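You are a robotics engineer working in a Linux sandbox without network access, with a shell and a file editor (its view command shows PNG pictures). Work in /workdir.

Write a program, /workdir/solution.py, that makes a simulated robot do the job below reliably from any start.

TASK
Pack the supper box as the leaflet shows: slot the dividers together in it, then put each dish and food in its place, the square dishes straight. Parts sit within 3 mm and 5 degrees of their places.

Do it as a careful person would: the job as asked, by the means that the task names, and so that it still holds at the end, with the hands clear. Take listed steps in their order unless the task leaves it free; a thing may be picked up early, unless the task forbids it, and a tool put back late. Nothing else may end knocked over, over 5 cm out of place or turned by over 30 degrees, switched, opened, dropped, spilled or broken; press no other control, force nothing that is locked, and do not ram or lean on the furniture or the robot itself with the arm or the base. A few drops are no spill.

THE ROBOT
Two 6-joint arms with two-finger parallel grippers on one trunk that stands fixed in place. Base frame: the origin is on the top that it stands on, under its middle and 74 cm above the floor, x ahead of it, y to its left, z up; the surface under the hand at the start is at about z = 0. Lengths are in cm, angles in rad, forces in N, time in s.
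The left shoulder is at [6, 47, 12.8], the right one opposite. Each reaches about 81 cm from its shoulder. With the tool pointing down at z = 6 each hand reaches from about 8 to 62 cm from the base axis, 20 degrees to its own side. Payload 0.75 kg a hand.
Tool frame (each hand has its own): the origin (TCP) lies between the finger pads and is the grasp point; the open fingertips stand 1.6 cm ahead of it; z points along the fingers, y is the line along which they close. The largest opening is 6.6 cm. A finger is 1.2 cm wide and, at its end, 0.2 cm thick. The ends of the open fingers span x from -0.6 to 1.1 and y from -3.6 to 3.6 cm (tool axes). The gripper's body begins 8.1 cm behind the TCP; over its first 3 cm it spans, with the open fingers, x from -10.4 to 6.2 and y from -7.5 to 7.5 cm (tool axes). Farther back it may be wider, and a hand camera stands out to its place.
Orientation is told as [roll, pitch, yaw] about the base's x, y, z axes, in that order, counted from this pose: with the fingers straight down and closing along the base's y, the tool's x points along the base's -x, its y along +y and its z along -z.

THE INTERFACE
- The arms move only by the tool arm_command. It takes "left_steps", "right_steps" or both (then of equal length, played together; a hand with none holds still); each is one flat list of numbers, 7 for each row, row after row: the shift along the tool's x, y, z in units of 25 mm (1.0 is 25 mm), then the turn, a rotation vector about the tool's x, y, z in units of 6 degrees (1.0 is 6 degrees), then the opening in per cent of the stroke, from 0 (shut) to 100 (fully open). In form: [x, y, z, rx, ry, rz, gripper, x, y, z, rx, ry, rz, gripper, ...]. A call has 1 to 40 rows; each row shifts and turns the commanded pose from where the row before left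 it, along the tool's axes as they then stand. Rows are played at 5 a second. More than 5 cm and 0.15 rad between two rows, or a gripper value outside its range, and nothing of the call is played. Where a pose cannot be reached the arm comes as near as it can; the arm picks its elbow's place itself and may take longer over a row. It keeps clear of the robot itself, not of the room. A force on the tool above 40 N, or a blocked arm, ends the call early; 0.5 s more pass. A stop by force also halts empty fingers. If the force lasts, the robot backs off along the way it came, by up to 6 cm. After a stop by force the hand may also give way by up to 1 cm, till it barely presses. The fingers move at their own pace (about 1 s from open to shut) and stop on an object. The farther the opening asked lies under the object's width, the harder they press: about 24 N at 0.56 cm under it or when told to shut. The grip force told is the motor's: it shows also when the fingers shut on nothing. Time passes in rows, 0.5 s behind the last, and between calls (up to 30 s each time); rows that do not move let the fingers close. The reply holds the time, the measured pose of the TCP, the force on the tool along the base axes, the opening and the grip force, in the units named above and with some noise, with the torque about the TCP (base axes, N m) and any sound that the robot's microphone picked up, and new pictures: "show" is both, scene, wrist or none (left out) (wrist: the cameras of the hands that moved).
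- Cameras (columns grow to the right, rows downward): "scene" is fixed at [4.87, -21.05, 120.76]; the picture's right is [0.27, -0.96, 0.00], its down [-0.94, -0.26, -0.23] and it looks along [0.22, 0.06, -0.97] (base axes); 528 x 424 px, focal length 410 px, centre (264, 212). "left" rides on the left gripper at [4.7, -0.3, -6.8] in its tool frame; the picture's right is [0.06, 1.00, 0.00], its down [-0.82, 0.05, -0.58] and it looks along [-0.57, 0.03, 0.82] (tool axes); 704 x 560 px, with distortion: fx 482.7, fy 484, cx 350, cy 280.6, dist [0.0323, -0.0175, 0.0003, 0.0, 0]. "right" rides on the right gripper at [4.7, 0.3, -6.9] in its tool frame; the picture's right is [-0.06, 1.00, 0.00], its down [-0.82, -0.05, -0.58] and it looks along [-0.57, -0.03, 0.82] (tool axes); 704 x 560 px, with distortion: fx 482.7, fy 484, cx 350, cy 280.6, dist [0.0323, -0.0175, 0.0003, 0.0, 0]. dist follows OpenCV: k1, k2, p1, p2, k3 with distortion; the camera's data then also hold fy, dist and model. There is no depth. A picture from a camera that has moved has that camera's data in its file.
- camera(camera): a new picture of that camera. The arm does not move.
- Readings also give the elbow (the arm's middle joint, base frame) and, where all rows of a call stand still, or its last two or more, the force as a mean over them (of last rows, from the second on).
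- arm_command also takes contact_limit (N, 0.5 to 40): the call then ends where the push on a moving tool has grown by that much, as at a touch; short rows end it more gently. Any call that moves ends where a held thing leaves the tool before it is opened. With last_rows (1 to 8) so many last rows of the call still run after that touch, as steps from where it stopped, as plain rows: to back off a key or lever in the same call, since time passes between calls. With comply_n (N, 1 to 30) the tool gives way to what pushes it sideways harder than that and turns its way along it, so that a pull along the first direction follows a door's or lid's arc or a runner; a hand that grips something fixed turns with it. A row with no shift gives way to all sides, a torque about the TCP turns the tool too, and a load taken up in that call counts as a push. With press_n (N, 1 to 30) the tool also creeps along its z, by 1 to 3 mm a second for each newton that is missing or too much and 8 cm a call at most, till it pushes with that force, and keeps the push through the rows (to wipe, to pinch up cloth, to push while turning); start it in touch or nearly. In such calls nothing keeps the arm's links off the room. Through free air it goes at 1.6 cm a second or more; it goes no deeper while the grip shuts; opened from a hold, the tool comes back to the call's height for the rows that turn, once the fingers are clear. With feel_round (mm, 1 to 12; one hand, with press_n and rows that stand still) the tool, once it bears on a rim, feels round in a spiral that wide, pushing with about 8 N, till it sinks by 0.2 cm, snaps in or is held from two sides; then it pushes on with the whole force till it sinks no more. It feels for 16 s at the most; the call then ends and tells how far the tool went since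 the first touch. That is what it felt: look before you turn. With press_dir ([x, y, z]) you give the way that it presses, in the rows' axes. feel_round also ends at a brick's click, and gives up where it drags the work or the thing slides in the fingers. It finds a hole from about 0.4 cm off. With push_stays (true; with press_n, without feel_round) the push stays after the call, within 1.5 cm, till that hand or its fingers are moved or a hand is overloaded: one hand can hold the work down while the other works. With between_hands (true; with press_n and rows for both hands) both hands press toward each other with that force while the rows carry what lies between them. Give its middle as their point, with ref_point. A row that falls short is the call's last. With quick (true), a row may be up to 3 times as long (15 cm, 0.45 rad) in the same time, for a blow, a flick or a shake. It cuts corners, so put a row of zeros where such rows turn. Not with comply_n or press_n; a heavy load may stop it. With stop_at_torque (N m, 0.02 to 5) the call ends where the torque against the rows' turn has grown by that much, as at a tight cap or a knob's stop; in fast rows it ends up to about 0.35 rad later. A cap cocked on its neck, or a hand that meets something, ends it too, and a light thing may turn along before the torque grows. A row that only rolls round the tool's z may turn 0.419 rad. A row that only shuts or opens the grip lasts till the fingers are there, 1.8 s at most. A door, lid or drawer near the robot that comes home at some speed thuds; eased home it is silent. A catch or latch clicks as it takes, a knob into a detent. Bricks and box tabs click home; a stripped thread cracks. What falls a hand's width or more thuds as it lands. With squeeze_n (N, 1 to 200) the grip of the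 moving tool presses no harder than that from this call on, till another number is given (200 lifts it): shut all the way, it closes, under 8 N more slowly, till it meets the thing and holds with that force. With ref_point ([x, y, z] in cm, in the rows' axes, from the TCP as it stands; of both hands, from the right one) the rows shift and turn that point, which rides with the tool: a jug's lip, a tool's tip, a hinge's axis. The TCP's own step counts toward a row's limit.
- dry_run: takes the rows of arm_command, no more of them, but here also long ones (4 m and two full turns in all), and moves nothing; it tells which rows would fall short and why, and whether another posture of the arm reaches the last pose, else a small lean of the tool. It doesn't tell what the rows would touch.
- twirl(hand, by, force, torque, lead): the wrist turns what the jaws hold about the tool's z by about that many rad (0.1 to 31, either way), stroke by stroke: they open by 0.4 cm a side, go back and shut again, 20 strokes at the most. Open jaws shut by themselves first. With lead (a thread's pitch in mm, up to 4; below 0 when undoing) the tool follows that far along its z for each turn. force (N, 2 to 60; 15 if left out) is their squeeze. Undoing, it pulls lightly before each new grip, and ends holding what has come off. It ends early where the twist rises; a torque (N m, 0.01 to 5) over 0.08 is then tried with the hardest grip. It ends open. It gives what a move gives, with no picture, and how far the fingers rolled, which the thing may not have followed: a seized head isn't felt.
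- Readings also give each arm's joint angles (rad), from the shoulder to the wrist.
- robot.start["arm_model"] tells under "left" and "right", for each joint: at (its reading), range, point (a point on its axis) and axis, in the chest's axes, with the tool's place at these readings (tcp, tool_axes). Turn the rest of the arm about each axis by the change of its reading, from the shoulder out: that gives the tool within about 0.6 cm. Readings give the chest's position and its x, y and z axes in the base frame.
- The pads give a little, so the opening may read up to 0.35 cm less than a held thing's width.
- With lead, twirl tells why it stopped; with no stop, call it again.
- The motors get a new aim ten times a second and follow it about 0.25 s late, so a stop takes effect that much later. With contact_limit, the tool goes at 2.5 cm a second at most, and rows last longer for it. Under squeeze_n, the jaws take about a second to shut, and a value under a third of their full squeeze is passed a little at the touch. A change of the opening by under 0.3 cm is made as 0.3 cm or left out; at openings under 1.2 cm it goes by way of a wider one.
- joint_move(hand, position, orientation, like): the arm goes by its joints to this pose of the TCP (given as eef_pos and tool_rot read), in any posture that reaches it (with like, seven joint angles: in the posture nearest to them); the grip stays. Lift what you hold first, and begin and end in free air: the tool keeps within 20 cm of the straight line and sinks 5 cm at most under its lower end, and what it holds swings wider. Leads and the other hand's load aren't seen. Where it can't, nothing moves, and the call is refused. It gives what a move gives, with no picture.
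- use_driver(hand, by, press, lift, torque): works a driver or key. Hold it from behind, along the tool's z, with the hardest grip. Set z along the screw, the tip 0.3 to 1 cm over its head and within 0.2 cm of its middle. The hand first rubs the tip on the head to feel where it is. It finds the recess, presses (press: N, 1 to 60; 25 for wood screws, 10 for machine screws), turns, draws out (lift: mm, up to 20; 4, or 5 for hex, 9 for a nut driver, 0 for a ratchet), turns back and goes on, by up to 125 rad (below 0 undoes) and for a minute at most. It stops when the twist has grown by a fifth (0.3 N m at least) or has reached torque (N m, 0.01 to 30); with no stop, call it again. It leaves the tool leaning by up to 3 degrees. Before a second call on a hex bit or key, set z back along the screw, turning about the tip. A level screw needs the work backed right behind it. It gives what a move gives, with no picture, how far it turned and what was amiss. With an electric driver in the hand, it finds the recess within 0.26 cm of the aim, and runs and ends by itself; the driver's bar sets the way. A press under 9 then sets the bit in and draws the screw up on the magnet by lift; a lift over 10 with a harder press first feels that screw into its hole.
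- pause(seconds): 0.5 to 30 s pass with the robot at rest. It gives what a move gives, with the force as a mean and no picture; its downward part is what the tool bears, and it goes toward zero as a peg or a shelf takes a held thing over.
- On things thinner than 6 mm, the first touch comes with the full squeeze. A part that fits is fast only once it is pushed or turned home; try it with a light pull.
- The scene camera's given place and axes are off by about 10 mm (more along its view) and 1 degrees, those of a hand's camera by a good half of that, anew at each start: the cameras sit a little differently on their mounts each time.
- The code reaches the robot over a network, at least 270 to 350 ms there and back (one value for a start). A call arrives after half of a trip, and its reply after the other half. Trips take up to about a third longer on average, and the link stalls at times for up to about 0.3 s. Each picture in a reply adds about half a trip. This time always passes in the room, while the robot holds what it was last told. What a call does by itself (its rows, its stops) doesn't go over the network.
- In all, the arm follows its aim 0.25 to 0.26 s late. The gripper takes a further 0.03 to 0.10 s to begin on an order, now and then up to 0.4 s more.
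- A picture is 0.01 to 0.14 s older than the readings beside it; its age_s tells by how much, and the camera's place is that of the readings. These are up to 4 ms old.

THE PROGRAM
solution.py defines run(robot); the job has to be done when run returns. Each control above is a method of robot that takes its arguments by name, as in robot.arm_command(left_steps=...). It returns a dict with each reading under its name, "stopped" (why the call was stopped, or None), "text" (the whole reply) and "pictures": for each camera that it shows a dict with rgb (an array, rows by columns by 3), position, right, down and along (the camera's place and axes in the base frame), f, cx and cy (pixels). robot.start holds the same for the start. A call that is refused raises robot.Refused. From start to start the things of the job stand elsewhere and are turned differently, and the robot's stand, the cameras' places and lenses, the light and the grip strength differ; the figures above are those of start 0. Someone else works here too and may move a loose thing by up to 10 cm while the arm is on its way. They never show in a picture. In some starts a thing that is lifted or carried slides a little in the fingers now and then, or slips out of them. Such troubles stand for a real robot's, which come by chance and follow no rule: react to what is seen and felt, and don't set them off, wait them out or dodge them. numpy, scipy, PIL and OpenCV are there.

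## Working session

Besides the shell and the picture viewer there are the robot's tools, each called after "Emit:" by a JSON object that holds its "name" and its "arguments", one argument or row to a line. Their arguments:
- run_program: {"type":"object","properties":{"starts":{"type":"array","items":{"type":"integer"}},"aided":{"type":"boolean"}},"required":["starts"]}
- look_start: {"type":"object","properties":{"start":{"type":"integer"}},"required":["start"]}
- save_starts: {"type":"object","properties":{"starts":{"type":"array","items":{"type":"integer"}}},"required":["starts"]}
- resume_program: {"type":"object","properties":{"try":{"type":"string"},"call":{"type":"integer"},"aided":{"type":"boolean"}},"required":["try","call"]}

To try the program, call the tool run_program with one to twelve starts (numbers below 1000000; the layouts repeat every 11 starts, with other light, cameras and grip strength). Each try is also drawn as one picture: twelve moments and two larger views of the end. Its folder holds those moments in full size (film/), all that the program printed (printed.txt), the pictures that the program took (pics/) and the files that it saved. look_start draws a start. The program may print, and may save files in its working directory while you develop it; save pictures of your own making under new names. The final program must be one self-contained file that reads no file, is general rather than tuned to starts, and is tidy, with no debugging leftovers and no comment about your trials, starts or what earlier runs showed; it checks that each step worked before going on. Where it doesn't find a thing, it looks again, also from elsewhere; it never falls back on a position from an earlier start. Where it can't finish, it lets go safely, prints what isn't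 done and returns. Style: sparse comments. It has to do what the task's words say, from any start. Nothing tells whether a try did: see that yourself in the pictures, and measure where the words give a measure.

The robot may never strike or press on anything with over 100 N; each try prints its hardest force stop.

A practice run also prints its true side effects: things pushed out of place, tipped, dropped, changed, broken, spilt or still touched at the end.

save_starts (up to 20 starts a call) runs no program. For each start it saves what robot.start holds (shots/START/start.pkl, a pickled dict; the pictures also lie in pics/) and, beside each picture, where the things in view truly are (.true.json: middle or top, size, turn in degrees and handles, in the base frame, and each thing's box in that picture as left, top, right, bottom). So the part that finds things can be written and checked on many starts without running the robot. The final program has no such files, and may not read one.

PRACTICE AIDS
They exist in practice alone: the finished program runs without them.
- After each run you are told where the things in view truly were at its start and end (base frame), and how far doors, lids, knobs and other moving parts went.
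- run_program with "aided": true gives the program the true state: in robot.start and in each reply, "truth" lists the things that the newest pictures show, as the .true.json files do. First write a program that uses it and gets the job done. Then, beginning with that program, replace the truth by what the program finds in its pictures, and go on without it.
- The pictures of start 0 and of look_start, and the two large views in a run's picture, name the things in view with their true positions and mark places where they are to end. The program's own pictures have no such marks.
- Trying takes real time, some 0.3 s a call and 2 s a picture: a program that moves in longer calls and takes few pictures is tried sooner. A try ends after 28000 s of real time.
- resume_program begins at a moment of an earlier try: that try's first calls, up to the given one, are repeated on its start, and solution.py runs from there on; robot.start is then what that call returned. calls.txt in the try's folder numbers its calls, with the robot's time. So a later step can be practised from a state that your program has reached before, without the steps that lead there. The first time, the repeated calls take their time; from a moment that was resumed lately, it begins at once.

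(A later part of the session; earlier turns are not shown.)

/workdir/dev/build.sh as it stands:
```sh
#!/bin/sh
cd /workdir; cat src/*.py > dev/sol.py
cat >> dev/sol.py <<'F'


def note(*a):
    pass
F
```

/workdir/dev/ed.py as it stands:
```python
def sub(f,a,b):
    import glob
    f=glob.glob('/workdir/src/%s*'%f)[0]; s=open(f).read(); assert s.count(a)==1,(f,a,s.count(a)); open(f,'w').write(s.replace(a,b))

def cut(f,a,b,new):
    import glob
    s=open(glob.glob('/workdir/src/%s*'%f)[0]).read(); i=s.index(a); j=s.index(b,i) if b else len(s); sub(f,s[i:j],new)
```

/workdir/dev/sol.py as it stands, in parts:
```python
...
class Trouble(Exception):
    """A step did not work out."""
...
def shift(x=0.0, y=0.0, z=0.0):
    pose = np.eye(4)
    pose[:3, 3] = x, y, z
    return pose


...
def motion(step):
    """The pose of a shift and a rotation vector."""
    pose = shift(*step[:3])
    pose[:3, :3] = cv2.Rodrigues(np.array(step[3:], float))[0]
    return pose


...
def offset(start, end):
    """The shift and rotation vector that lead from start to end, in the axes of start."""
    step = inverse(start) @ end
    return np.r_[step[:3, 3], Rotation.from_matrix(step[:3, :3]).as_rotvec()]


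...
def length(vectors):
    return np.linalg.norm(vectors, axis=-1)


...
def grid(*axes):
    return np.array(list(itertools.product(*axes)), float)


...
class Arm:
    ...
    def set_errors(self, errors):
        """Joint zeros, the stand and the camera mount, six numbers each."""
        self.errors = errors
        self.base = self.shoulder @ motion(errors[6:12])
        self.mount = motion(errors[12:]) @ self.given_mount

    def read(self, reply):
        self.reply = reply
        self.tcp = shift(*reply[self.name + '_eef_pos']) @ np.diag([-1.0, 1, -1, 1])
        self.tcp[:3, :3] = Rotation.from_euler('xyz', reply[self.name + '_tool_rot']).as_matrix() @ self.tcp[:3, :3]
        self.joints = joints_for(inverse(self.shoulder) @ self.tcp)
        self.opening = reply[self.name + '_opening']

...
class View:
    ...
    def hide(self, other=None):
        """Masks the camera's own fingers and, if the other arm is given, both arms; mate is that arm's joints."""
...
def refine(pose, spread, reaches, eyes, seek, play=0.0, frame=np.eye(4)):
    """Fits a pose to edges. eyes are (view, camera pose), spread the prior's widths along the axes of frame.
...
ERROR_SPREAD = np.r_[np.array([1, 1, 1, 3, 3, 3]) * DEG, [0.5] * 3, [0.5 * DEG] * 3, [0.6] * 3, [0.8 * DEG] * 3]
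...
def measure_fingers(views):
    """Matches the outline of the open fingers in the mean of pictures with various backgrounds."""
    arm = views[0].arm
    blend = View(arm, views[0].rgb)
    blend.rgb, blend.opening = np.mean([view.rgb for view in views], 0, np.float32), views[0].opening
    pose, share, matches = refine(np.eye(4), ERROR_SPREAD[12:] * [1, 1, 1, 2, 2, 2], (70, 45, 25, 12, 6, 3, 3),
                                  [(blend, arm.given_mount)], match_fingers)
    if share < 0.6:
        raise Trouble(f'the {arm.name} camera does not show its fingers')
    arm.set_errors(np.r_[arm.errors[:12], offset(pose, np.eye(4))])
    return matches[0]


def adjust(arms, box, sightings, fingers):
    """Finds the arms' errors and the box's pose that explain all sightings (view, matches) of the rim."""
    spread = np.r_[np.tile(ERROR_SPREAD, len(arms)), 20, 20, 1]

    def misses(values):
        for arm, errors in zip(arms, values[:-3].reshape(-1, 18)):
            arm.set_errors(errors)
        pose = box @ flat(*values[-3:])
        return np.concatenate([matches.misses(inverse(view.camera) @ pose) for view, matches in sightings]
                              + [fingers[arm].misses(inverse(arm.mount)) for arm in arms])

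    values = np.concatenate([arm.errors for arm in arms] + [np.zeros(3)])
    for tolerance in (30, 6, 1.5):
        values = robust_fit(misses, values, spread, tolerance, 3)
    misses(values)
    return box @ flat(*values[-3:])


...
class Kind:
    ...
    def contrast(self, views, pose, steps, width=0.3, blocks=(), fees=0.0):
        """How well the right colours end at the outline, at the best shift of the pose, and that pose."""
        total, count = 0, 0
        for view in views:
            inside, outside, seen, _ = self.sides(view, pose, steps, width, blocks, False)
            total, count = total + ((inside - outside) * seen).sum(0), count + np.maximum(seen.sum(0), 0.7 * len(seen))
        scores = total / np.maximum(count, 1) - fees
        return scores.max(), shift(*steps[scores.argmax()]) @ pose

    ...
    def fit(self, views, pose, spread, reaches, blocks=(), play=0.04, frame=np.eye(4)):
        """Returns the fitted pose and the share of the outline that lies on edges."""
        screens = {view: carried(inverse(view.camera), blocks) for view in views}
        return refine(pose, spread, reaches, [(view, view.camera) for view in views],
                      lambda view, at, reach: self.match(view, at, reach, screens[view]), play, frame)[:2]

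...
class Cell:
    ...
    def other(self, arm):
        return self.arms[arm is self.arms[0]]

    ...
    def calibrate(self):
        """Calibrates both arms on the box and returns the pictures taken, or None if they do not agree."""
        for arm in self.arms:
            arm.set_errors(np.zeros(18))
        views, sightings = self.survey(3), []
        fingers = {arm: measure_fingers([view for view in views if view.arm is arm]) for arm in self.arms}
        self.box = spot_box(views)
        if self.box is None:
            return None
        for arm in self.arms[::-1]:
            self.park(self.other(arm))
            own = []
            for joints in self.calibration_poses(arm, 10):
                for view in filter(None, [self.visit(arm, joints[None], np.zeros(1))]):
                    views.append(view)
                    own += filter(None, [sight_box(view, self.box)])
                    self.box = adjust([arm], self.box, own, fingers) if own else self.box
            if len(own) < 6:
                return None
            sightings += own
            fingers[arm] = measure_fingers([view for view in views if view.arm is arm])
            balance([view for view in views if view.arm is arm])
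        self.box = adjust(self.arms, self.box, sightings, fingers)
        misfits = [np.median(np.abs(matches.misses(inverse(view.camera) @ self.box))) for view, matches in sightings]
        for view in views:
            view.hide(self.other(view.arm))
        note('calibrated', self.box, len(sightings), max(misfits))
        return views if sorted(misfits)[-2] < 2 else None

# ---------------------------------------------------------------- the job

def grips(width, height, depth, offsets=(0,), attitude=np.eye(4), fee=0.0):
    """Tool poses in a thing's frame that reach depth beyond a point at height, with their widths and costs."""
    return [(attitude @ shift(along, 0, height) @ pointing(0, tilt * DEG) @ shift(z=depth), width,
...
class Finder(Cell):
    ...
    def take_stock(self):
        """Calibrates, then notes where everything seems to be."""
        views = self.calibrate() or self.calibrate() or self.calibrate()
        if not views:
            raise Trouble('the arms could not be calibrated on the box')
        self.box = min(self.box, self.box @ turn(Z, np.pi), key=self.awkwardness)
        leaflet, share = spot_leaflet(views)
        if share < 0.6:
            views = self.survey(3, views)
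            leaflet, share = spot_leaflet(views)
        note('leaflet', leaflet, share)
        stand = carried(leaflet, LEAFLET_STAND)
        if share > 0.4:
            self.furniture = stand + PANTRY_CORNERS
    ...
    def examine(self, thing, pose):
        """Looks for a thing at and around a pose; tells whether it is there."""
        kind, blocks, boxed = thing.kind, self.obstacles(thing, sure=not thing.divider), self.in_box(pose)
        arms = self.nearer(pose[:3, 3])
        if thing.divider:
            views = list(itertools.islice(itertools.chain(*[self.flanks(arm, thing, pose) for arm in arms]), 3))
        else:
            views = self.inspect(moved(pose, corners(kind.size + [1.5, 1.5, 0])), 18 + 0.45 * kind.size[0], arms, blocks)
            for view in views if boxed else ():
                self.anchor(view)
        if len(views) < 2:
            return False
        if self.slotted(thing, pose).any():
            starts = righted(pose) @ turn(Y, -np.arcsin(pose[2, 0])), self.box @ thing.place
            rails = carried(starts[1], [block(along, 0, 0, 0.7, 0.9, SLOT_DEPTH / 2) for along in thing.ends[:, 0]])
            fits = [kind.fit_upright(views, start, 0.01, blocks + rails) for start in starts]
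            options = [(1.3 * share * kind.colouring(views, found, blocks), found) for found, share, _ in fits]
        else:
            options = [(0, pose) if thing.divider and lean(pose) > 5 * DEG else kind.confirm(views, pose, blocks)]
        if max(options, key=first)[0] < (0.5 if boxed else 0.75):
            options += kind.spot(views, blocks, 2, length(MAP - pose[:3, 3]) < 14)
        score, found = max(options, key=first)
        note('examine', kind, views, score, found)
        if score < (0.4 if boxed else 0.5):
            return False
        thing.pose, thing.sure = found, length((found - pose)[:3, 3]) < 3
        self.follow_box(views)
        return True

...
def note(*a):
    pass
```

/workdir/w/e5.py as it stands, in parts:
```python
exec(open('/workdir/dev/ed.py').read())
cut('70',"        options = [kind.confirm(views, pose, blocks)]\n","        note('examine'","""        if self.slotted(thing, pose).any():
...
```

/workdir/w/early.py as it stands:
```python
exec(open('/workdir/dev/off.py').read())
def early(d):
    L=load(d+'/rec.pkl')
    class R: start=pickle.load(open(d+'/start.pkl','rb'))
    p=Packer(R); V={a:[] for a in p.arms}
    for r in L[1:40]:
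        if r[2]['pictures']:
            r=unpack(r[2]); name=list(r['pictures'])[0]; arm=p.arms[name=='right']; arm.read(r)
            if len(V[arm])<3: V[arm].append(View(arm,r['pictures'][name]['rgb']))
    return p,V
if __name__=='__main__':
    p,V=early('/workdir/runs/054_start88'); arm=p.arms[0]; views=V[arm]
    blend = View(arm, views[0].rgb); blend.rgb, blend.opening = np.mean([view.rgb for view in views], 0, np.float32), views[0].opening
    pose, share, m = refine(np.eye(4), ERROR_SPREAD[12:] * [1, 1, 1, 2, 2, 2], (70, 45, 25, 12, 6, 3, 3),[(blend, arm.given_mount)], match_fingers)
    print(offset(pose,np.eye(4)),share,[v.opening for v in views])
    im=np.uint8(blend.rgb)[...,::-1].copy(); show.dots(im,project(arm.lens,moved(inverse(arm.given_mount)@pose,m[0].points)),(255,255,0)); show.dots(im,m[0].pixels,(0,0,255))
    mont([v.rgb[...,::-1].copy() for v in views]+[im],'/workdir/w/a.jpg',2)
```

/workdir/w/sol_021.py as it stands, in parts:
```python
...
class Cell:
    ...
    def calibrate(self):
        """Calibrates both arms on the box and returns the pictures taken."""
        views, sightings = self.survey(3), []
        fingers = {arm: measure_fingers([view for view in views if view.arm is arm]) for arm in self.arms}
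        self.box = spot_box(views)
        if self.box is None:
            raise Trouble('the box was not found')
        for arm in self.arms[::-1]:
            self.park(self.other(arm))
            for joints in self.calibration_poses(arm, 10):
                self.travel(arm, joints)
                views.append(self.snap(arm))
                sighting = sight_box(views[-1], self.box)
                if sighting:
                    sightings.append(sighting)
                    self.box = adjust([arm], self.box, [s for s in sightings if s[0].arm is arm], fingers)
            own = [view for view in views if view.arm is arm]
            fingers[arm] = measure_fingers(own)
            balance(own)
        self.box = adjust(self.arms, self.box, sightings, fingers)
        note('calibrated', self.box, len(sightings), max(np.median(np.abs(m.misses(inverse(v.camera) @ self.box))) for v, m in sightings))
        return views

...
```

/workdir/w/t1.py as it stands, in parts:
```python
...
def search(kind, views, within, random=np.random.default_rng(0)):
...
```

View /workdir/w/a.jpg

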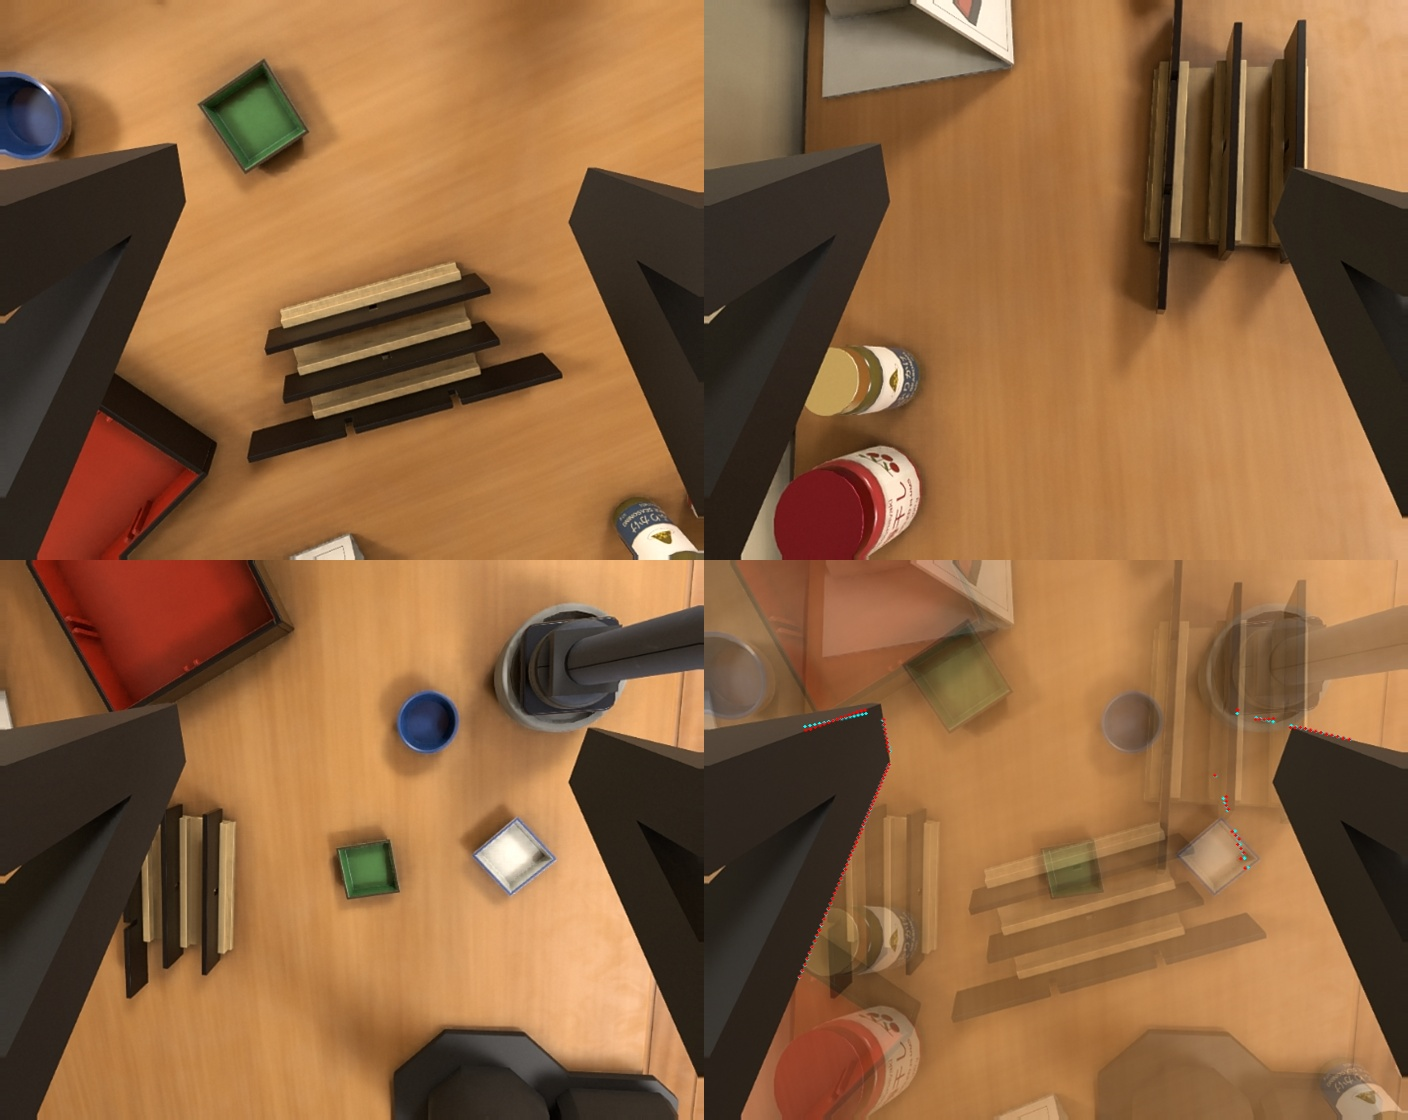

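```bash
cd /workdir && python3 - <<'E'
exec(open('/workdir/dev/ed.py').read())
cut('40','    pose, share, matches = refine(np.eye(4), ERROR_SPREAD[12:]','def adjust','''    for step in sorted(grid(*[(0, 0.9, -0.9)] * 3), key=length):
        pose, share, matches = refine(shift(*step), ERROR_SPREAD[12:] * [1, 1, 1, 2, 2, 2], (45, 25, 12, 6, 3, 3),
                                      [(blend, arm.given_mount)], match_fingers)
        if share > 0.75:
            arm.set_errors(np.r_[arm.errors[:12], offset(pose, np.eye(4))])
            note('fingers', share, step)
            return matches[0]
    raise Trouble(f'the {arm.name} camera does not show its fingers')


''')
E
sh dev/build.sh; cat > w/t.py <<'E'
__name__='x'; exec(open('/workdir/w/early.py').read())
rng=np.random.default_rng(0); out=[]; got=[]; sol.note=lambda *a:got.append(a)
for d in sorted(glob.glob('/workdir/runs/05[04]_*')+glob.glob('/workdir/runs/039_*')):
    p,V=early(d); s=d[-2:]
    for arm in p.arms:
        M=arm.given_mount; res=[]
        for k in range(8):
            arm.given_mount=M@motion(rng.normal(size=6)*[.45,.45,.45,.012,.012,.012]*(k>0)); arm.set_errors(np.zeros(18))
            try: measure_fingers(V[arm]); res.append('%.2f%s'%(got[-1][1],'*'*bool(got[-1][2].any())))
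            except Trouble: res.append('FAIL')
            if k==0: e=arm.errors[12:]*[1,1,1,57,57,57]
        s+=' | %s %s min %s n* %d'%(np.round(e,1),res[0],'FAIL' if 'FAIL' in res else min(res),sum('*' in r for r in res))
    print(' '.join(s.split()))
E
python3 w/t.py
```

```text
55 | [ 0.1 -0.3 -0.3 0.7 0.6 -0. ] 0.97 min 0.97 n* 2 | [ 0.3 0.2 -1. 0.1 0.4 1. ] 0.98 min 0.75 n* 1
56 | [-0.3 -0.4 -0.1 0.2 0.5 0. ] 0.96 min 0.96 n* 0 | [ 0.1 0.3 -0.1 0.1 -0.1 -0.4] 1.00 min 0.99 n* 1
57 | [-0.4 0.3 -0.1 0.3 0. -0.4] 1.00 min 1.00 n* 4 | [ 0.3 0.2 -0.4 0.1 0.3 0.4] 1.00 min 1.00 n* 3
58 | [-0.5 -0.3 -0.1 0.2 1. -0.5] 1.00 min 1.00 n* 3 | [-1.2 0.1 0.2 0. -0.7 0.1] 1.00* min 1.00 n* 7
59 | [-0.4 0.1 -0.3 -0.5 -0.4 -0.5] 0.99 min 0.99 n* 2 | [-0.3 -0.2 -0.5 0.5 0.5 0.6] 1.00 min 1.00 n* 0
60 | [-0.1 -0.1 1.6 -0.6 0.5 -0.9] 0.99 min 0.79 n* 2 | [-0.2 0.2 -0.2 -0.1 -0.2 0.1] 0.99 min 0.99 n* 0
61 | [-1.1 -0.1 1.1 -0.1 -0.2 1.3] 0.84* min FAIL n* 5 | [-0.3 -0.9 -0. 0.2 -0.3 0.2] 0.95* min 0.94 n* 4
62 | [ 0.3 0.2 0.3 0.1 -0.2 -0.8] 0.99 min 0.99 n* 2 | [-0. -0.6 -0.7 0.1 -0.2 -0. ] 1.00 min 0.81* n* 4
63 | [-0.1 0.6 0.3 -0.6 0.6 -0.9] 0.96 min 0.96 n* 5 | [ 0.3 0.3 -0.9 -0.1 -0.1 0.1] 1.00 min 1.00 n* 3
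64 | [-1. -0.1 0.2 -1.1 -0.7 -1.5] 0.81 min 0.80 n* 3 | [ 0.5 -0. -0.4 0.5 -0.3 0.6] 0.98 min 0.98 n* 2
65 | [-0.3 0. 0.6 -0.1 -0.3 -0.5] 1.00 min 1.00 n* 1 | [-0.2 -0.2 -0.2 1. -0.1 0.4] 1.00 min 1.00 n* 2
66 | [-0.5 0.3 -0.4 -0.2 -0.2 0.4] 0.99 min 0.99 n* 3 | [ 0.5 0.6 -0.6 -0.9 1.6 -1.9] 0.82 min 0.82 n* 4
67 | [-0. 0.3 0.4 -0.5 -0.4 0.3] 1.00 min 1.00 n* 0 | [-0.4 -0.3 0.1 -0.3 0.2 0.3] 1.00 min 1.00 n* 4
68 | [ 0.6 -0.3 -0.3 -0.3 -0.1 -0.3] 1.00 min 1.00 n* 3 | [ 0.4 0.3 -0.8 0.2 0. -0.7] 1.00 min 1.00 n* 1
69 | [-0.2 0.2 0.3 0.3 0.1 -0.6] 1.00 min 1.00 n* 3 | [ 0.5 0.2 0.1 -0.2 0.1 0. ] 1.00 min 0.81 n* 0
70 | [-0.9 0.3 -0.1 -1.6 -0.6 -2.3] 0.81* min 0.81 n* 5 | [ 0.2 -0.2 -0.3 0.2 -0.2 0.3] 0.99 min 0.99 n* 1
71 | [-0.2 -0.1 0.2 -0. -0.3 -0.4] 0.99 min 0.80* n* 1 | [ 0.4 -0. -0.4 0. -0.1 0.5] 0.99 min 0.99 n* 2
72 | [ 0.8 -0.2 -0.4 -0.4 0.2 0.1] 0.99 min 0.99 n* 2 | [0.3 0.5 0.2 0.4 0.4 0.6] 0.99 min 0.80* n* 5
73 | [-0.1 -0.2 0. -0.1 -0.2 -0.6] 0.93 min 0.93 n* 1 | [0.6 0.6 0.3 0.2 0.7 0.1] 0.95 min 0.91* n* 2
74 | [ 0.1 -0.2 -0.2 -0.1 -0.2 -0. ] 0.99 min 0.99 n* 1 | [ 0.4 0.5 -0. 0.3 0.4 -0.1] 0.95 min 0.95 n* 6
75 | [ 0.1 -0.4 -0.9 0.1 -0.5 0.1] 1.00 min 1.00 n* 2 | [ 0.1 -0.1 -0.1 0. -0.1 0.4] 0.97 min 0.97 n* 1
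76 | [ 0.7 -0.5 -0.7 -0.3 0.2 -0.2] 0.99 min 0.99 n* 2 | [ 0.2 -0.2 -0.1 -0.2 0.4 -0. ] 1.00 min 1.00 n* 3
78 | [-0.2 0. 0.7 -0.3 -0.5 -0.5] 0.96 min 0.96 n* 0 | [ 0.5 0.3 -0.4 0. 0.4 0.3] 0.99 min 0.99 n* 4
79 | [-0.9 0.4 0.2 -0.3 -0.8 0. ] 0.99* min 0.81* n* 5 | [ 0.6 -0.2 -0.3 0.1 -0.1 0.1] 1.00 min 0.83* n* 4
80 | [ 0.6 -0.3 0.1 -0.2 0.1 -0.6] 1.00 min 1.00 n* 3 | [-0.2 -0.1 -0.1 0.6 -0. 0.8] 1.00 min 0.81 n* 1
81 | [-0.2 -0.2 -1.1 -0.1 -0.5 -0.1] 1.00 min 1.00 n* 2 | [ 0.6 0.4 -0.2 -0.3 0.5 0.8] 0.95* min 0.95 n* 4
82 | [ 0.5 0.3 -0.4 0.2 0.7 -0.8] 1.00 min 1.00 n* 2 | [ 0.3 0.3 0.6 -0.3 -0.3 0.4] 1.00 min 1.00 n* 2
83 | [-0.7 -0.3 1. 1.6 -0.4 2.7] 0.80* min 0.80* n* 7 | [ 0.2 -0. -0. 0.2 -0.4 0.7] 0.93 min 0.93 n* 2
84 | [ 0.3 -0.6 -0.1 0.2 -0.3 -0.5] 0.99 min 0.81* n* 1 | [ 0.6 -0.2 -0.6 0.4 0.4 0.3] 0.99 min 0.98* n* 1
85 | [-0.1 -0.1 0.1 0.1 0. -0.3] 0.99 min 0.99 n* 0 | [-0.4 0.5 0.7 -0.2 0.2 0.1] 0.99 min 0.83* n* 4
86 | [ 1.3 0.4 -1.1 -0.9 0.1 -1.1] 1.00* min 1.00 n* 7 | [-0.6 0. 0.8 -0.3 -0.8 0.1] 0.99 min 0.99 n* 2
87 | [-0.2 0.4 0.7 -0.2 0.4 -0.4] 1.00 min 1.00 n* 3 | [ 0.7 -0.4 -1.3 0.1 0.1 0.5] 1.00 min 1.00 n* 3
88 | [-1.2 -0.5 0.9 -0.3 -0.3 -0. ] 1.00* min 0.81* n* 8 | [-0.5 -0.1 0.7 0.2 -0.4 -0.2] 0.98 min 0.98 n* 3
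```

```bash
cd /workdir && python3 - <<'E'
exec(open('/workdir/dev/ed.py').read())
cut('40','    for step in sorted(grid(*[(0, 0.9','def adjust','''    fits = [refine(shift(*step), ERROR_SPREAD[12:] * [1, 1, 1, 2, 2, 2], (70, 45, 25, 12, 6, 3, 3),
                   [(blend, arm.given_mount)], match_fingers) for step in grid(*[(0, 1, -1)] * 3)]
    pose, share, matches = max(fits, key=lambda fit: fit[1] - length(offset(np.eye(4), fit[0])[3:]))
    note('fingers', share, [0])
    if share < 0.6:
        raise Trouble(f'the {arm.name} camera does not show its fingers')
    arm.set_errors(np.r_[arm.errors[:12], offset(pose, np.eye(4))])
    return matches[0]


''')
sub('60','''and returns the pictures taken, or None if they do not agree."""''','''and returns the pictures taken."""''')
sub('60',"""        if self.box is None:
            return None
""","""        if self.box is None:
            raise Trouble('the box was not found')
""")
sub('60',"""            if len(own) < 6:
                return None
""","""            if len(own) < 6:
                raise Trouble(f'the {arm.name} camera saw too little of the box')
""")
sub('60',"""        for view in views:
            view.hide(self.other(view.arm))
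        note('calibrated', self.box, len(sightings), max(misfits))
        return views if sorted(misfits)[-2] < 2 else None
""","""        note('calibrated', self.box, len(sightings), max(misfits))
        if sorted(misfits)[-2] > 2:
            raise Trouble('the pictures of the box do not agree')
        for view in views:
            view.hide(self.other(view.arm))
        return views
""")
sub('70',"""        views = self.calibrate() or self.calibrate() or self.calibrate()
        if not views:
            raise Trouble('the arms could not be calibrated on the box')
""","""        for _ in range(4):
            try:
                views = self.calibrate()
                break
            except Trouble as trouble:
                print(f'Calibrating: {trouble}.')
        else:
            raise Trouble('the arms could not be calibrated')
""")
E
sh dev/build.sh; sed -i "s/'\*'\*bool(got\[-1\]\[2\].any())/''/; s/range(8)/range(4)/; s/ n\* %d'%(np.round(e,1),res\[0\],'FAIL' if 'FAIL' in res else min(res),sum('\*' in r for r in res))/'%(np.round(e,1),res[0],'FAIL' if 'FAIL' in res else min(res))/" w/t.py; time python3 w/t.py;  grep -E " (miss|PRINT|choose|put|examine) " runs/054_start79/log.txt | awk '$1>655{$2="";$3="";print}' | cut -c1-130 | head -20
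```

```text
55 | [ 0.1 -0.3 -0.3 0.7 0.6 -0. ] 0.97 min 0.97 | [ 0.3 0.2 -1. 0.1 0.4 1. ] 0.98 min 0.98
56 | [-0.3 -0.4 -0.1 0.2 0.5 0. ] 0.97 min 0.97 | [ 0.1 0.3 -0.1 0.1 -0. -0.4] 1.00 min 1.00
57 | [-0.4 0.3 -0.1 0.3 0. -0.4] 1.00 min 1.00 | [ 0.3 0.2 -0.4 0.1 0.3 0.4] 1.00 min 1.00
58 | [-0.5 -0.3 -0.1 0.2 1. -0.5] 1.00 min 1.00 | [-1.2 0.1 0.2 0. -0.7 0.1] 1.00 min 1.00
59 | [-0.4 0.1 -0.3 -0.5 -0.4 -0.5] 0.99 min 0.99 | [-0.3 -0.2 -0.5 0.4 0.6 0.5] 1.00 min 1.00
60 | [-0.1 -0.1 1.6 -0.6 0.5 -0.9] 0.99 min 0.99 | [-0.2 0.2 -0.2 -0.1 -0.2 0.1] 0.99 min 0.99
61 | [-1.1 -0.1 1.1 -0.1 -0.2 1.3] 0.84 min 0.84 | [-0.3 -0.9 -0. 0.2 -0.3 0.2] 0.95 min 0.95
62 | [ 0.3 0.2 0.3 0.1 -0.2 -0.8] 0.99 min 0.99 | [-0. -0.6 -0.7 0.1 -0.2 -0. ] 1.00 min 1.00
63 | [-0.1 0.6 0.3 -0.6 0.6 -0.9] 0.96 min 0.96 | [ 0.3 0.3 -0.9 -0.1 -0.1 0.1] 1.00 min 1.00
64 | [-1. -0.1 -0.1 -0.2 -0.6 0.7] 0.98 min 0.98 | [ 0.5 -0. -0.4 0.5 -0.3 0.6] 0.98 min 0.98
65 | [-0.3 0. 0.6 -0.1 -0.3 -0.5] 1.00 min 1.00 | [-0.2 -0.2 -0.2 0.9 0.1 0.3] 1.00 min 1.00
66 | [-0.5 0.3 -0.4 -0.2 -0.2 0.4] 0.99 min 0.99 | [-0. 0.9 0.6 -1. 0.1 -0.1] 1.00 min 1.00
67 | [-0. 0.3 0.4 -0.5 -0.4 0.3] 1.00 min 1.00 | [-0.4 -0.3 0.1 -0.3 0.2 0.3] 1.00 min 1.00
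68 | [ 0.6 -0.3 -0.3 -0.3 -0.1 -0.3] 1.00 min 1.00 | [ 0.4 0.3 -0.8 0.2 0. -0.7] 1.00 min 1.00
69 | [-0.2 0.2 0.3 0.3 0.1 -0.6] 1.00 min 1.00 | [ 0.5 0.2 0.1 -0.2 0.1 0. ] 1.00 min 1.00
70 | [-0.9 0.3 -0.2 -1.5 -0.6 -2.1] 0.82 min 0.82 | [ 0.2 -0.2 -0.3 0.2 -0.2 0.3] 1.00 min 0.99
71 | [-0.2 -0.1 0.2 -0. -0.3 -0.4] 0.99 min 0.99 | [ 0.4 -0. -0.4 0. -0.1 0.5] 0.99 min 0.99
72 | [ 0.8 -0.2 -0.4 -0.4 0.2 0.1] 0.99 min 0.99 | [0.3 0.5 0.2 0.4 0.4 0.6] 0.99 min 0.99
73 | [-0.1 -0.2 0. -0.1 -0.2 -0.6] 0.93 min 0.93 | [0.6 0.6 0.3 0.2 0.7 0.1] 0.95 min 0.95
74 | [ 0.1 -0.2 -0.2 -0.1 -0.2 -0. ] 0.99 min 0.99 | [ 0.4 0.5 -0. 0.3 0.4 -0.1] 0.95 min 0.95
75 | [ 0.1 -0.4 -0.9 0.1 -0.5 0.1] 1.00 min 1.00 | [ 0.1 -0.1 -0.1 0. -0.1 0.4] 0.97 min 0.97
76 | [ 0.7 -0.5 -0.7 -0.2 0.2 -0.2] 0.99 min 0.99 | [ 0.2 -0.2 -0.1 -0.2 0.4 -0. ] 1.00 min 1.00
78 | [-0.2 0. 0.7 -0.3 -0.5 -0.5] 0.96 min 0.96 | [ 0.5 0.3 -0.4 0. 0.4 0.3] 0.99 min 0.99
79 | [-0.9 0.4 0.2 -0.3 -0.8 0. ] 0.99 min 0.99 | [ 0.6 -0.2 -0.3 0.1 -0.1 0.1] 1.00 min 1.00
80 | [ 0.6 -0.3 0.1 -0.1 0.1 -0.5] 1.00 min 1.00 | [-0.2 -0.1 -0.1 0.6 -0. 0.8] 1.00 min 1.00
81 | [-0.2 -0.2 -1.1 -0.1 -0.5 -0.1] 1.00 min 1.00 | [ 0.6 0.4 -0.2 -0.3 0.5 0.8] 0.95 min 0.95
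82 | [ 0.5 0.3 -0.4 0.2 0.7 -0.8] 1.00 min 1.00 | [ 0.3 0.3 0.6 -0.3 -0.3 0.4] 1.00 min 1.00
83 | [-0.8 -0.4 0.8 0.3 -0.3 -0.4] 0.99 min 0.99 | [ 0.2 -0. -0. 0.2 -0.4 0.7] 0.94 min 0.94
84 | [ 0.3 -0.6 -0.1 0.2 -0.3 -0.5] 1.00 min 0.99 | [ 0.6 -0.2 -0.6 0.4 0.4 0.3] 0.99 min 0.99
85 | [-0.1 -0.1 0.1 0.1 0. -0.3] 0.99 min 0.99 | [-0.4 0.5 0.7 -0.2 0.2 0.1] 0.99 min 0.99
86 | [ 1.3 0.4 -1.1 -0.9 0.1 -1. ] 1.00 min 1.00 | [-0.6 0. 0.8 -0.3 -0.8 0.1] 0.99 min 0.99
87 | [-0.2 0.4 0.7 -0.2 0.4 -0.4] 1.00 min 1.00 | [ 0.7 -0.4 -1.3 0.1 0.1 0.5] 1.00 min 1.00
88 | [-1.2 -0.5 0.9 -0.3 -0.3 -0. ] 1.00 min 1.00 | [-0.5 -0.1 0.7 0.2 -0.4 -0.2] 0.98 min 0.98
657   examine rice cake 0.80 <17.17 -18.23 2.54 y40.6 t0.3> TRUE d[ 0.07 0. -0.04] y0.0 t0
657   miss rice cake [-0.01 0.03 0.05] [-0.12 -0.25 -1.67] 1
661   examine green dish 0.86 <36.02 -9.90 1.57 y-2.7 t0.3> TRUE d[ 0.01 -0.05 -0.07] y-0.1 t0
661   miss green dish [-0.03 -0.01 0.08] [0.12 0.29 0.06] 2
665   examine white dish 0.88 <26.86 -9.32 1.59 y177.5 t0.5> TRUE d[-0.14 -0. -0.09] y-0.4 t0
665   miss white dish [-0.01 -0.06 0.1 ] [0.23 0.4 0.42] 2
669   examine blue bowl 0.97 <17.79 -8.84 1.94 y-106.3 t0.5> TRUE d[-0.09 0.02 -0.04] y0.0 t0
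669   miss blue bowl [-0.12 0.07 0.09] [-0.18 0.47 1.53] 2
673   examine omelette 0.75 <36.07 -9.87 2.39 y-3.1 t0.3> TRUE d[ 0.02 -0.07 -0.09] y0.2 t0
673   miss omelette [0.05 0.01 0.06] [ 0.11 0.24 -0.22] 2
677   examine salmon 0.45 <26.23 -9.59 2.41 y4.8 t80.4> TRUE d[ 0.74 0.1 -0.11] y-8.7 t0
677   miss salmon [-0.66 -0.24 0.14] [ 76.05 -30.59 34.56] 2
677   choose salmon inf inf left 80.42 [0. 0. 0.05] 2.63
677   PRINT Packing the salmon: the salmon is out of reach.
681   examine salmon 0.95 <26.87 -9.43 2.30 y-3.6 t0.1> TRUE d[ 0.05 -0.02 0. ] y-0.2 t0
681   miss salmon [ 0.01 -0.02 0.03] [-0.05 -0.07 -0.76] 2
685   examine radish 0.90 <17.72 -8.85 2.70 y-125.2 t0.8> TRUE d[-0.07 0.05 -0. ] y0.0 t0
685   miss radish [-0.07 0.02 0.03] [ 0.66 -0.4 -2.28] 2
689   examine bean sweet 0.96 <35.69 -19.13 2.31 y162.9 t0.7> TRUE d[-0.04 -0.03 -0.11] y0.0 t0
689   miss bean sweet [-0.1 -0.04 0.16] [-0.38 -0.63 0.73] 3
real	2m18.722s
user	2m18.920s
sys	0m1.151s
```

View /workdir/runs/054_start79/ov/677_examine.jpg

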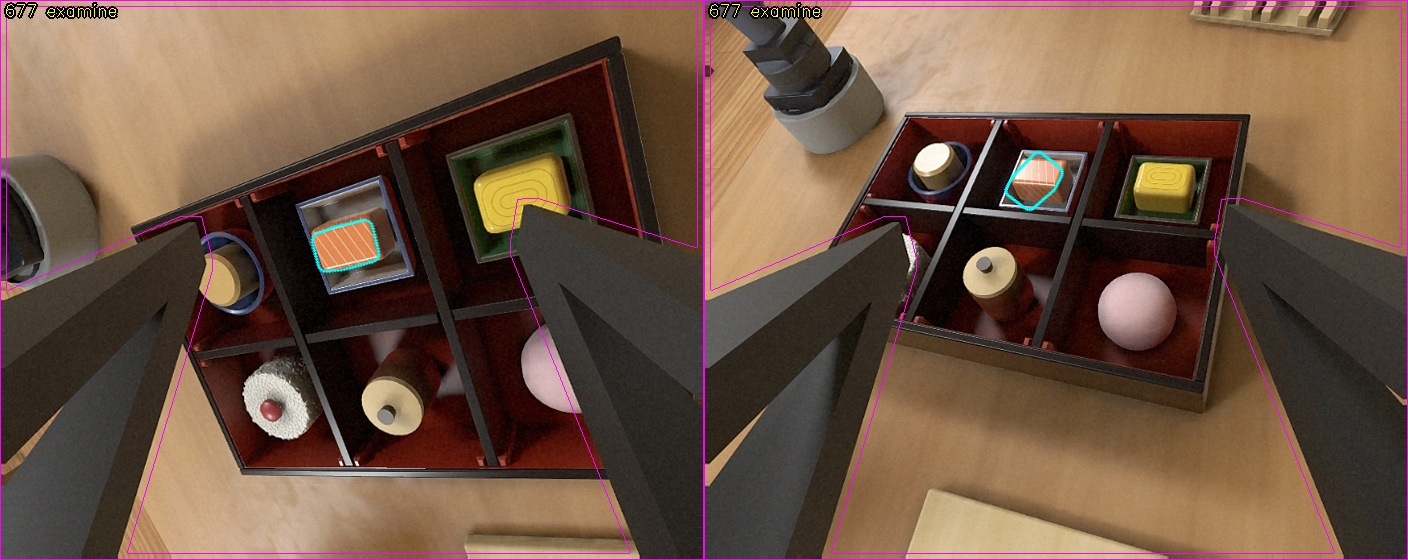

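```bash
cd /workdir && cat > dev/weak.py <<'E'
import sys,glob,re,numpy as np
for b in sys.argv[1:]:
  for d in sorted(glob.glob('/workdir/runs/%s_*'%b)):
    for l in open(d+'/log.txt'):
        m=re.search(r'^(\d+) \S+ \S+ examine ([a-z ]+) (\S+) <(\S+) (\S+) (\S+) y(\S+) t(\S+)> TRUE d\[(.*)\] y(\S+) t(\d+)',l)
        if m:
            e=np.array(m[9].split(),float); sc=float(m[3])
            if sc>=0.4 and (sc<0.55 or length>0.3 if (length:=np.hypot(*e[:2])*('divider' not in l)) >=0 else 0): print(d[-11:],m[1],m[2],sc,e,'t',m[8],m[11])
E
python3 dev/weak.py 050 054
```

```text
050_start68 71 blue bowl 0.86 [ 0.48 -0.07  0.07] t 0.1 0
050_start68 609 soy pot 0.82 [-0.43  0.01 -0.04] t 88.7 90
050_start70 60 green dish 0.79 [-0.19  0.38 -0.08] t 0.6 0
050_start70 64 white dish 0.79 [-0.32  0.11 -0.04] t 0.5 0
050_start71 59 green dish 0.84 [-0.3   0.03 -0.37] t 0.7 0
050_start71 813 salmon 0.83 [0.41 0.01 0.47] t 10.8 0
050_start72 80 radish 0.94 [-0.3  -0.04 -0.  ] t 0.3 0
050_start73 90 soy pot 0.86 [ 0.27  0.14 -0.08] t 0.6 0
050_start74 59 green dish 0.76 [-0.38  0.07 -0.05] t 0.6 0
050_start74 63 white dish 0.91 [-0.34  0.08 -0.08] t 0.3 0
050_start74 623 bean sweet 0.98 [ 0.3  -0.07 -0.1 ] t 1.1 0
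050_start75 694 blue bowl 0.87 [-0.34  0.1  -0.1 ] t 0.6 0
050_start75 728 blue bowl 0.52 [-3.18 -2.32  3.77] t 180.0 0
050_start75 732 blue bowl 0.48 [1.17 2.59 1.6 ] t 5.3 0
050_start75 758 blue bowl 0.5 [0.03 4.   2.55] t 0.2 0
050_start75 770 blue bowl 0.52 [ 0.03 -0.05  0.05] t 12.4 0
050_start75 838 blue bowl 0.5 [ 1.64 -2.72  3.78] t 0.0 0
050_start75 842 blue bowl 0.65 [-3.43  4.14  3.75] t 0.1 0
050_start75 854 blue bowl 0.69 [1.76 0.56 2.53] t 0.4 0
050_start75 866 blue bowl 0.48 [ 2.05 -1.77  3.76] t 179.8 0
050_start75 1015 blue bowl 0.48 [-2.18 -2.3   3.7 ] t 0.0 0
050_start75 1019 blue bowl 0.5 [-0.16  0.21  0.64] t 5.0 0
050_start76 116 soy pot 0.44 [-61.55  85.58   0.63] t 90.0 0
054_start78 769 omelette 1.0 [-0.22 -0.23 -0.04] t 0.2 0
054_start78 773 omelette 0.97 [-0.24 -0.23 -0.04] t 0.2 0
054_start79 68 blue bowl 0.74 [ 0.31  0.1  -0.01] t 0.3 0
054_start79 89 soy pot 0.8 [-0.32 -0.03 -0.  ] t 89.1 90
054_start79 677 salmon 0.45 [ 0.74  0.1  -0.11] t 80.4 0
054_start80 722 radish 0.89 [ 0.15 -0.36 -0.14] t 89.8 90
054_start81 673 blue bowl 0.46 [-0.03  0.16  0.04] t 0.2 0
054_start83 69 blue bowl 0.88 [ 0.31 -0.1   0.07] t 0.5 0
054_start84 651 bean sweet 0.93 [ 0.3   0.11 -0.13] t 1.0 0
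054_start85 60 green dish 0.71 [-0.3   0.06 -0.03] t 0.4 0
054_start85 64 white dish 0.75 [-0.3   0.09 -0.04] t 0.3 0
054_start86 60 green dish 0.77 [-0.27  0.17 -0.06] t 0.7 0
```

```bash
cd /workdir && python3 - <<'E'
exec(open('/workdir/dev/ed.py').read())
sub('70',"""        thing.pose, thing.sure = found, length((found - pose)[:3, 3]) < 3
""","""        thing.pose, thing.sure = found, length((found - pose)[:3, 3]) < (0.4 if boxed or score < 0.65 else 3)
""")
E
sh dev/build.sh; cat > dev/brief.py <<'E'
import sys,glob,re
for d in sorted(glob.glob('/workdir/runs/%s*'%sys.argv[1])):
    out=[]; last=None
    for l in open(d+'/log.txt'):
        w=l.split()
        if w[3]=='step':
            name=w[4][:5]
            if name!=last: out.append(' '+name+':'); last=name
        c={'examine':'e','choose':'P','put':'p','seat':'s','meeting':'H','relay':'R','PRINT':'!','DROP':'D','find_box':'B'}.get(w[3])
        if w[3]=='ends' and w[4]=='after': c='i%d'%l.count('True')
        if c and last: out.append(c)
    print(d[-2:],w[0],''.join(out))
E
python3 dev/brief.py 054
```

```text
78 995  long:ePi2e short:ePi1i1i2eseePi2ese green:PpePpe white:Ppe blue:PRpePpe omele:P!eePpe salmo:Ppe radis:Ppe bean:PRpePpe soy:Ppe rice:Ppe green:e white:e blue:e omele:e salmo:e radis:e bean:e soy:e rice:e!
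79 697  long:ePHi2e short:ePi2eseePi2ese green:Ppe white:PRpePpe blue:Ppe omele:Ppe salmo:Ppe radis:Ppe bean:PpePpe soy:Ppe rice:Ppe green:e white:e blue:e omele:e salmo:eP!e radis:e bean:e soy:e rice:e!
80 904  long:ePi1HHi2e short:ePi2eseePi2ese green:PRpePpe white:Ppe blue:Ppe omele:Ppe salmo:Ppe radis:ePpe bean:Ppe soy:PRHpePpe rice:Ppe green:e white:e blue:e omele:e salmo:e radis:e bean:e soy:e rice:e!
81 697  long:ePi2e short:ePi2eseePi2ese green:PRpePpe white:P!eePRpePpe blue:Ppe omele:Ppe salmo:Ppe radis:Ppe bean:Ppe soy:Ppe rice:Ppe green:e white:e blue:e omele:e salmo:e radis:e bean:e soy:e rice:e!
82 750  long:ePi2e short:ePi2eseePi2ese green:P!eePpePpe white:PRpePpe blue:Ppe omele:Ppe salmo:Ppe radis:Ppe bean:PRpePpe soy:Ppe rice:Ppe green:e white:e blue:e omele:e salmo:e radis:e bean:e soy:e rice:e!
83 980  long:ePi2e short:ePHi1i2eseePi1i2ese green:Ppe white:PRpePpePpe blue:PRpeP!eePpe omele:Ppe salmo:PRpePpe radis:Ppe bean:PpePpe soy:Ppe rice:Ppe green:e white:e blue:e omele:e salmo:e radis:e bean:e soy:e rice:e!
84 817  long:ePi2e short:ePi2eseePi2ese green:Ppe white:PRpePpe blue:Ppe omele:Ppe salmo:Ppe radis:Ppe bean:P!eePpePpe soy:Ppe rice:PpePpe green:e white:e blue:e omele:e salmo:e radis:e bean:e soy:e rice:e!
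85 716  long:ePi2ese short:ePi2eseePi2ese green:Ppe white:Ppe blue:Ppe omele:Ppe salmo:PRpePpe radis:PpePpe bean:Ppe soy:Ppe rice:Ppe green:e white:e blue:e omele:e salmo:e radis:e bean:e soy:e rice:e!
86 739  long:ePi2e short:ePi2eseePi2ese green:PpePpe white:PpePpe blue:PpePpe omele:PRpePpe salmo:Ppe radis:Ppe bean:Ppe soy:Ppe rice:Ppe green:e white:e blue:e omele:e salmo:e radis:e bean:e soy:e rice:e!
87 845  long:ePi2e short:ePHi2eseePi2ese green:PRpePpe white:PRpePpePpe blue:PpePpe omele:Ppe salmo:Ppe radis:PpePpe bean:PpePpePpe soy:Ppe rice:Ppe green:e white:e blue:e omele:e salmo:e radis:e bean:e soy:e rice:e!
88 14 
```

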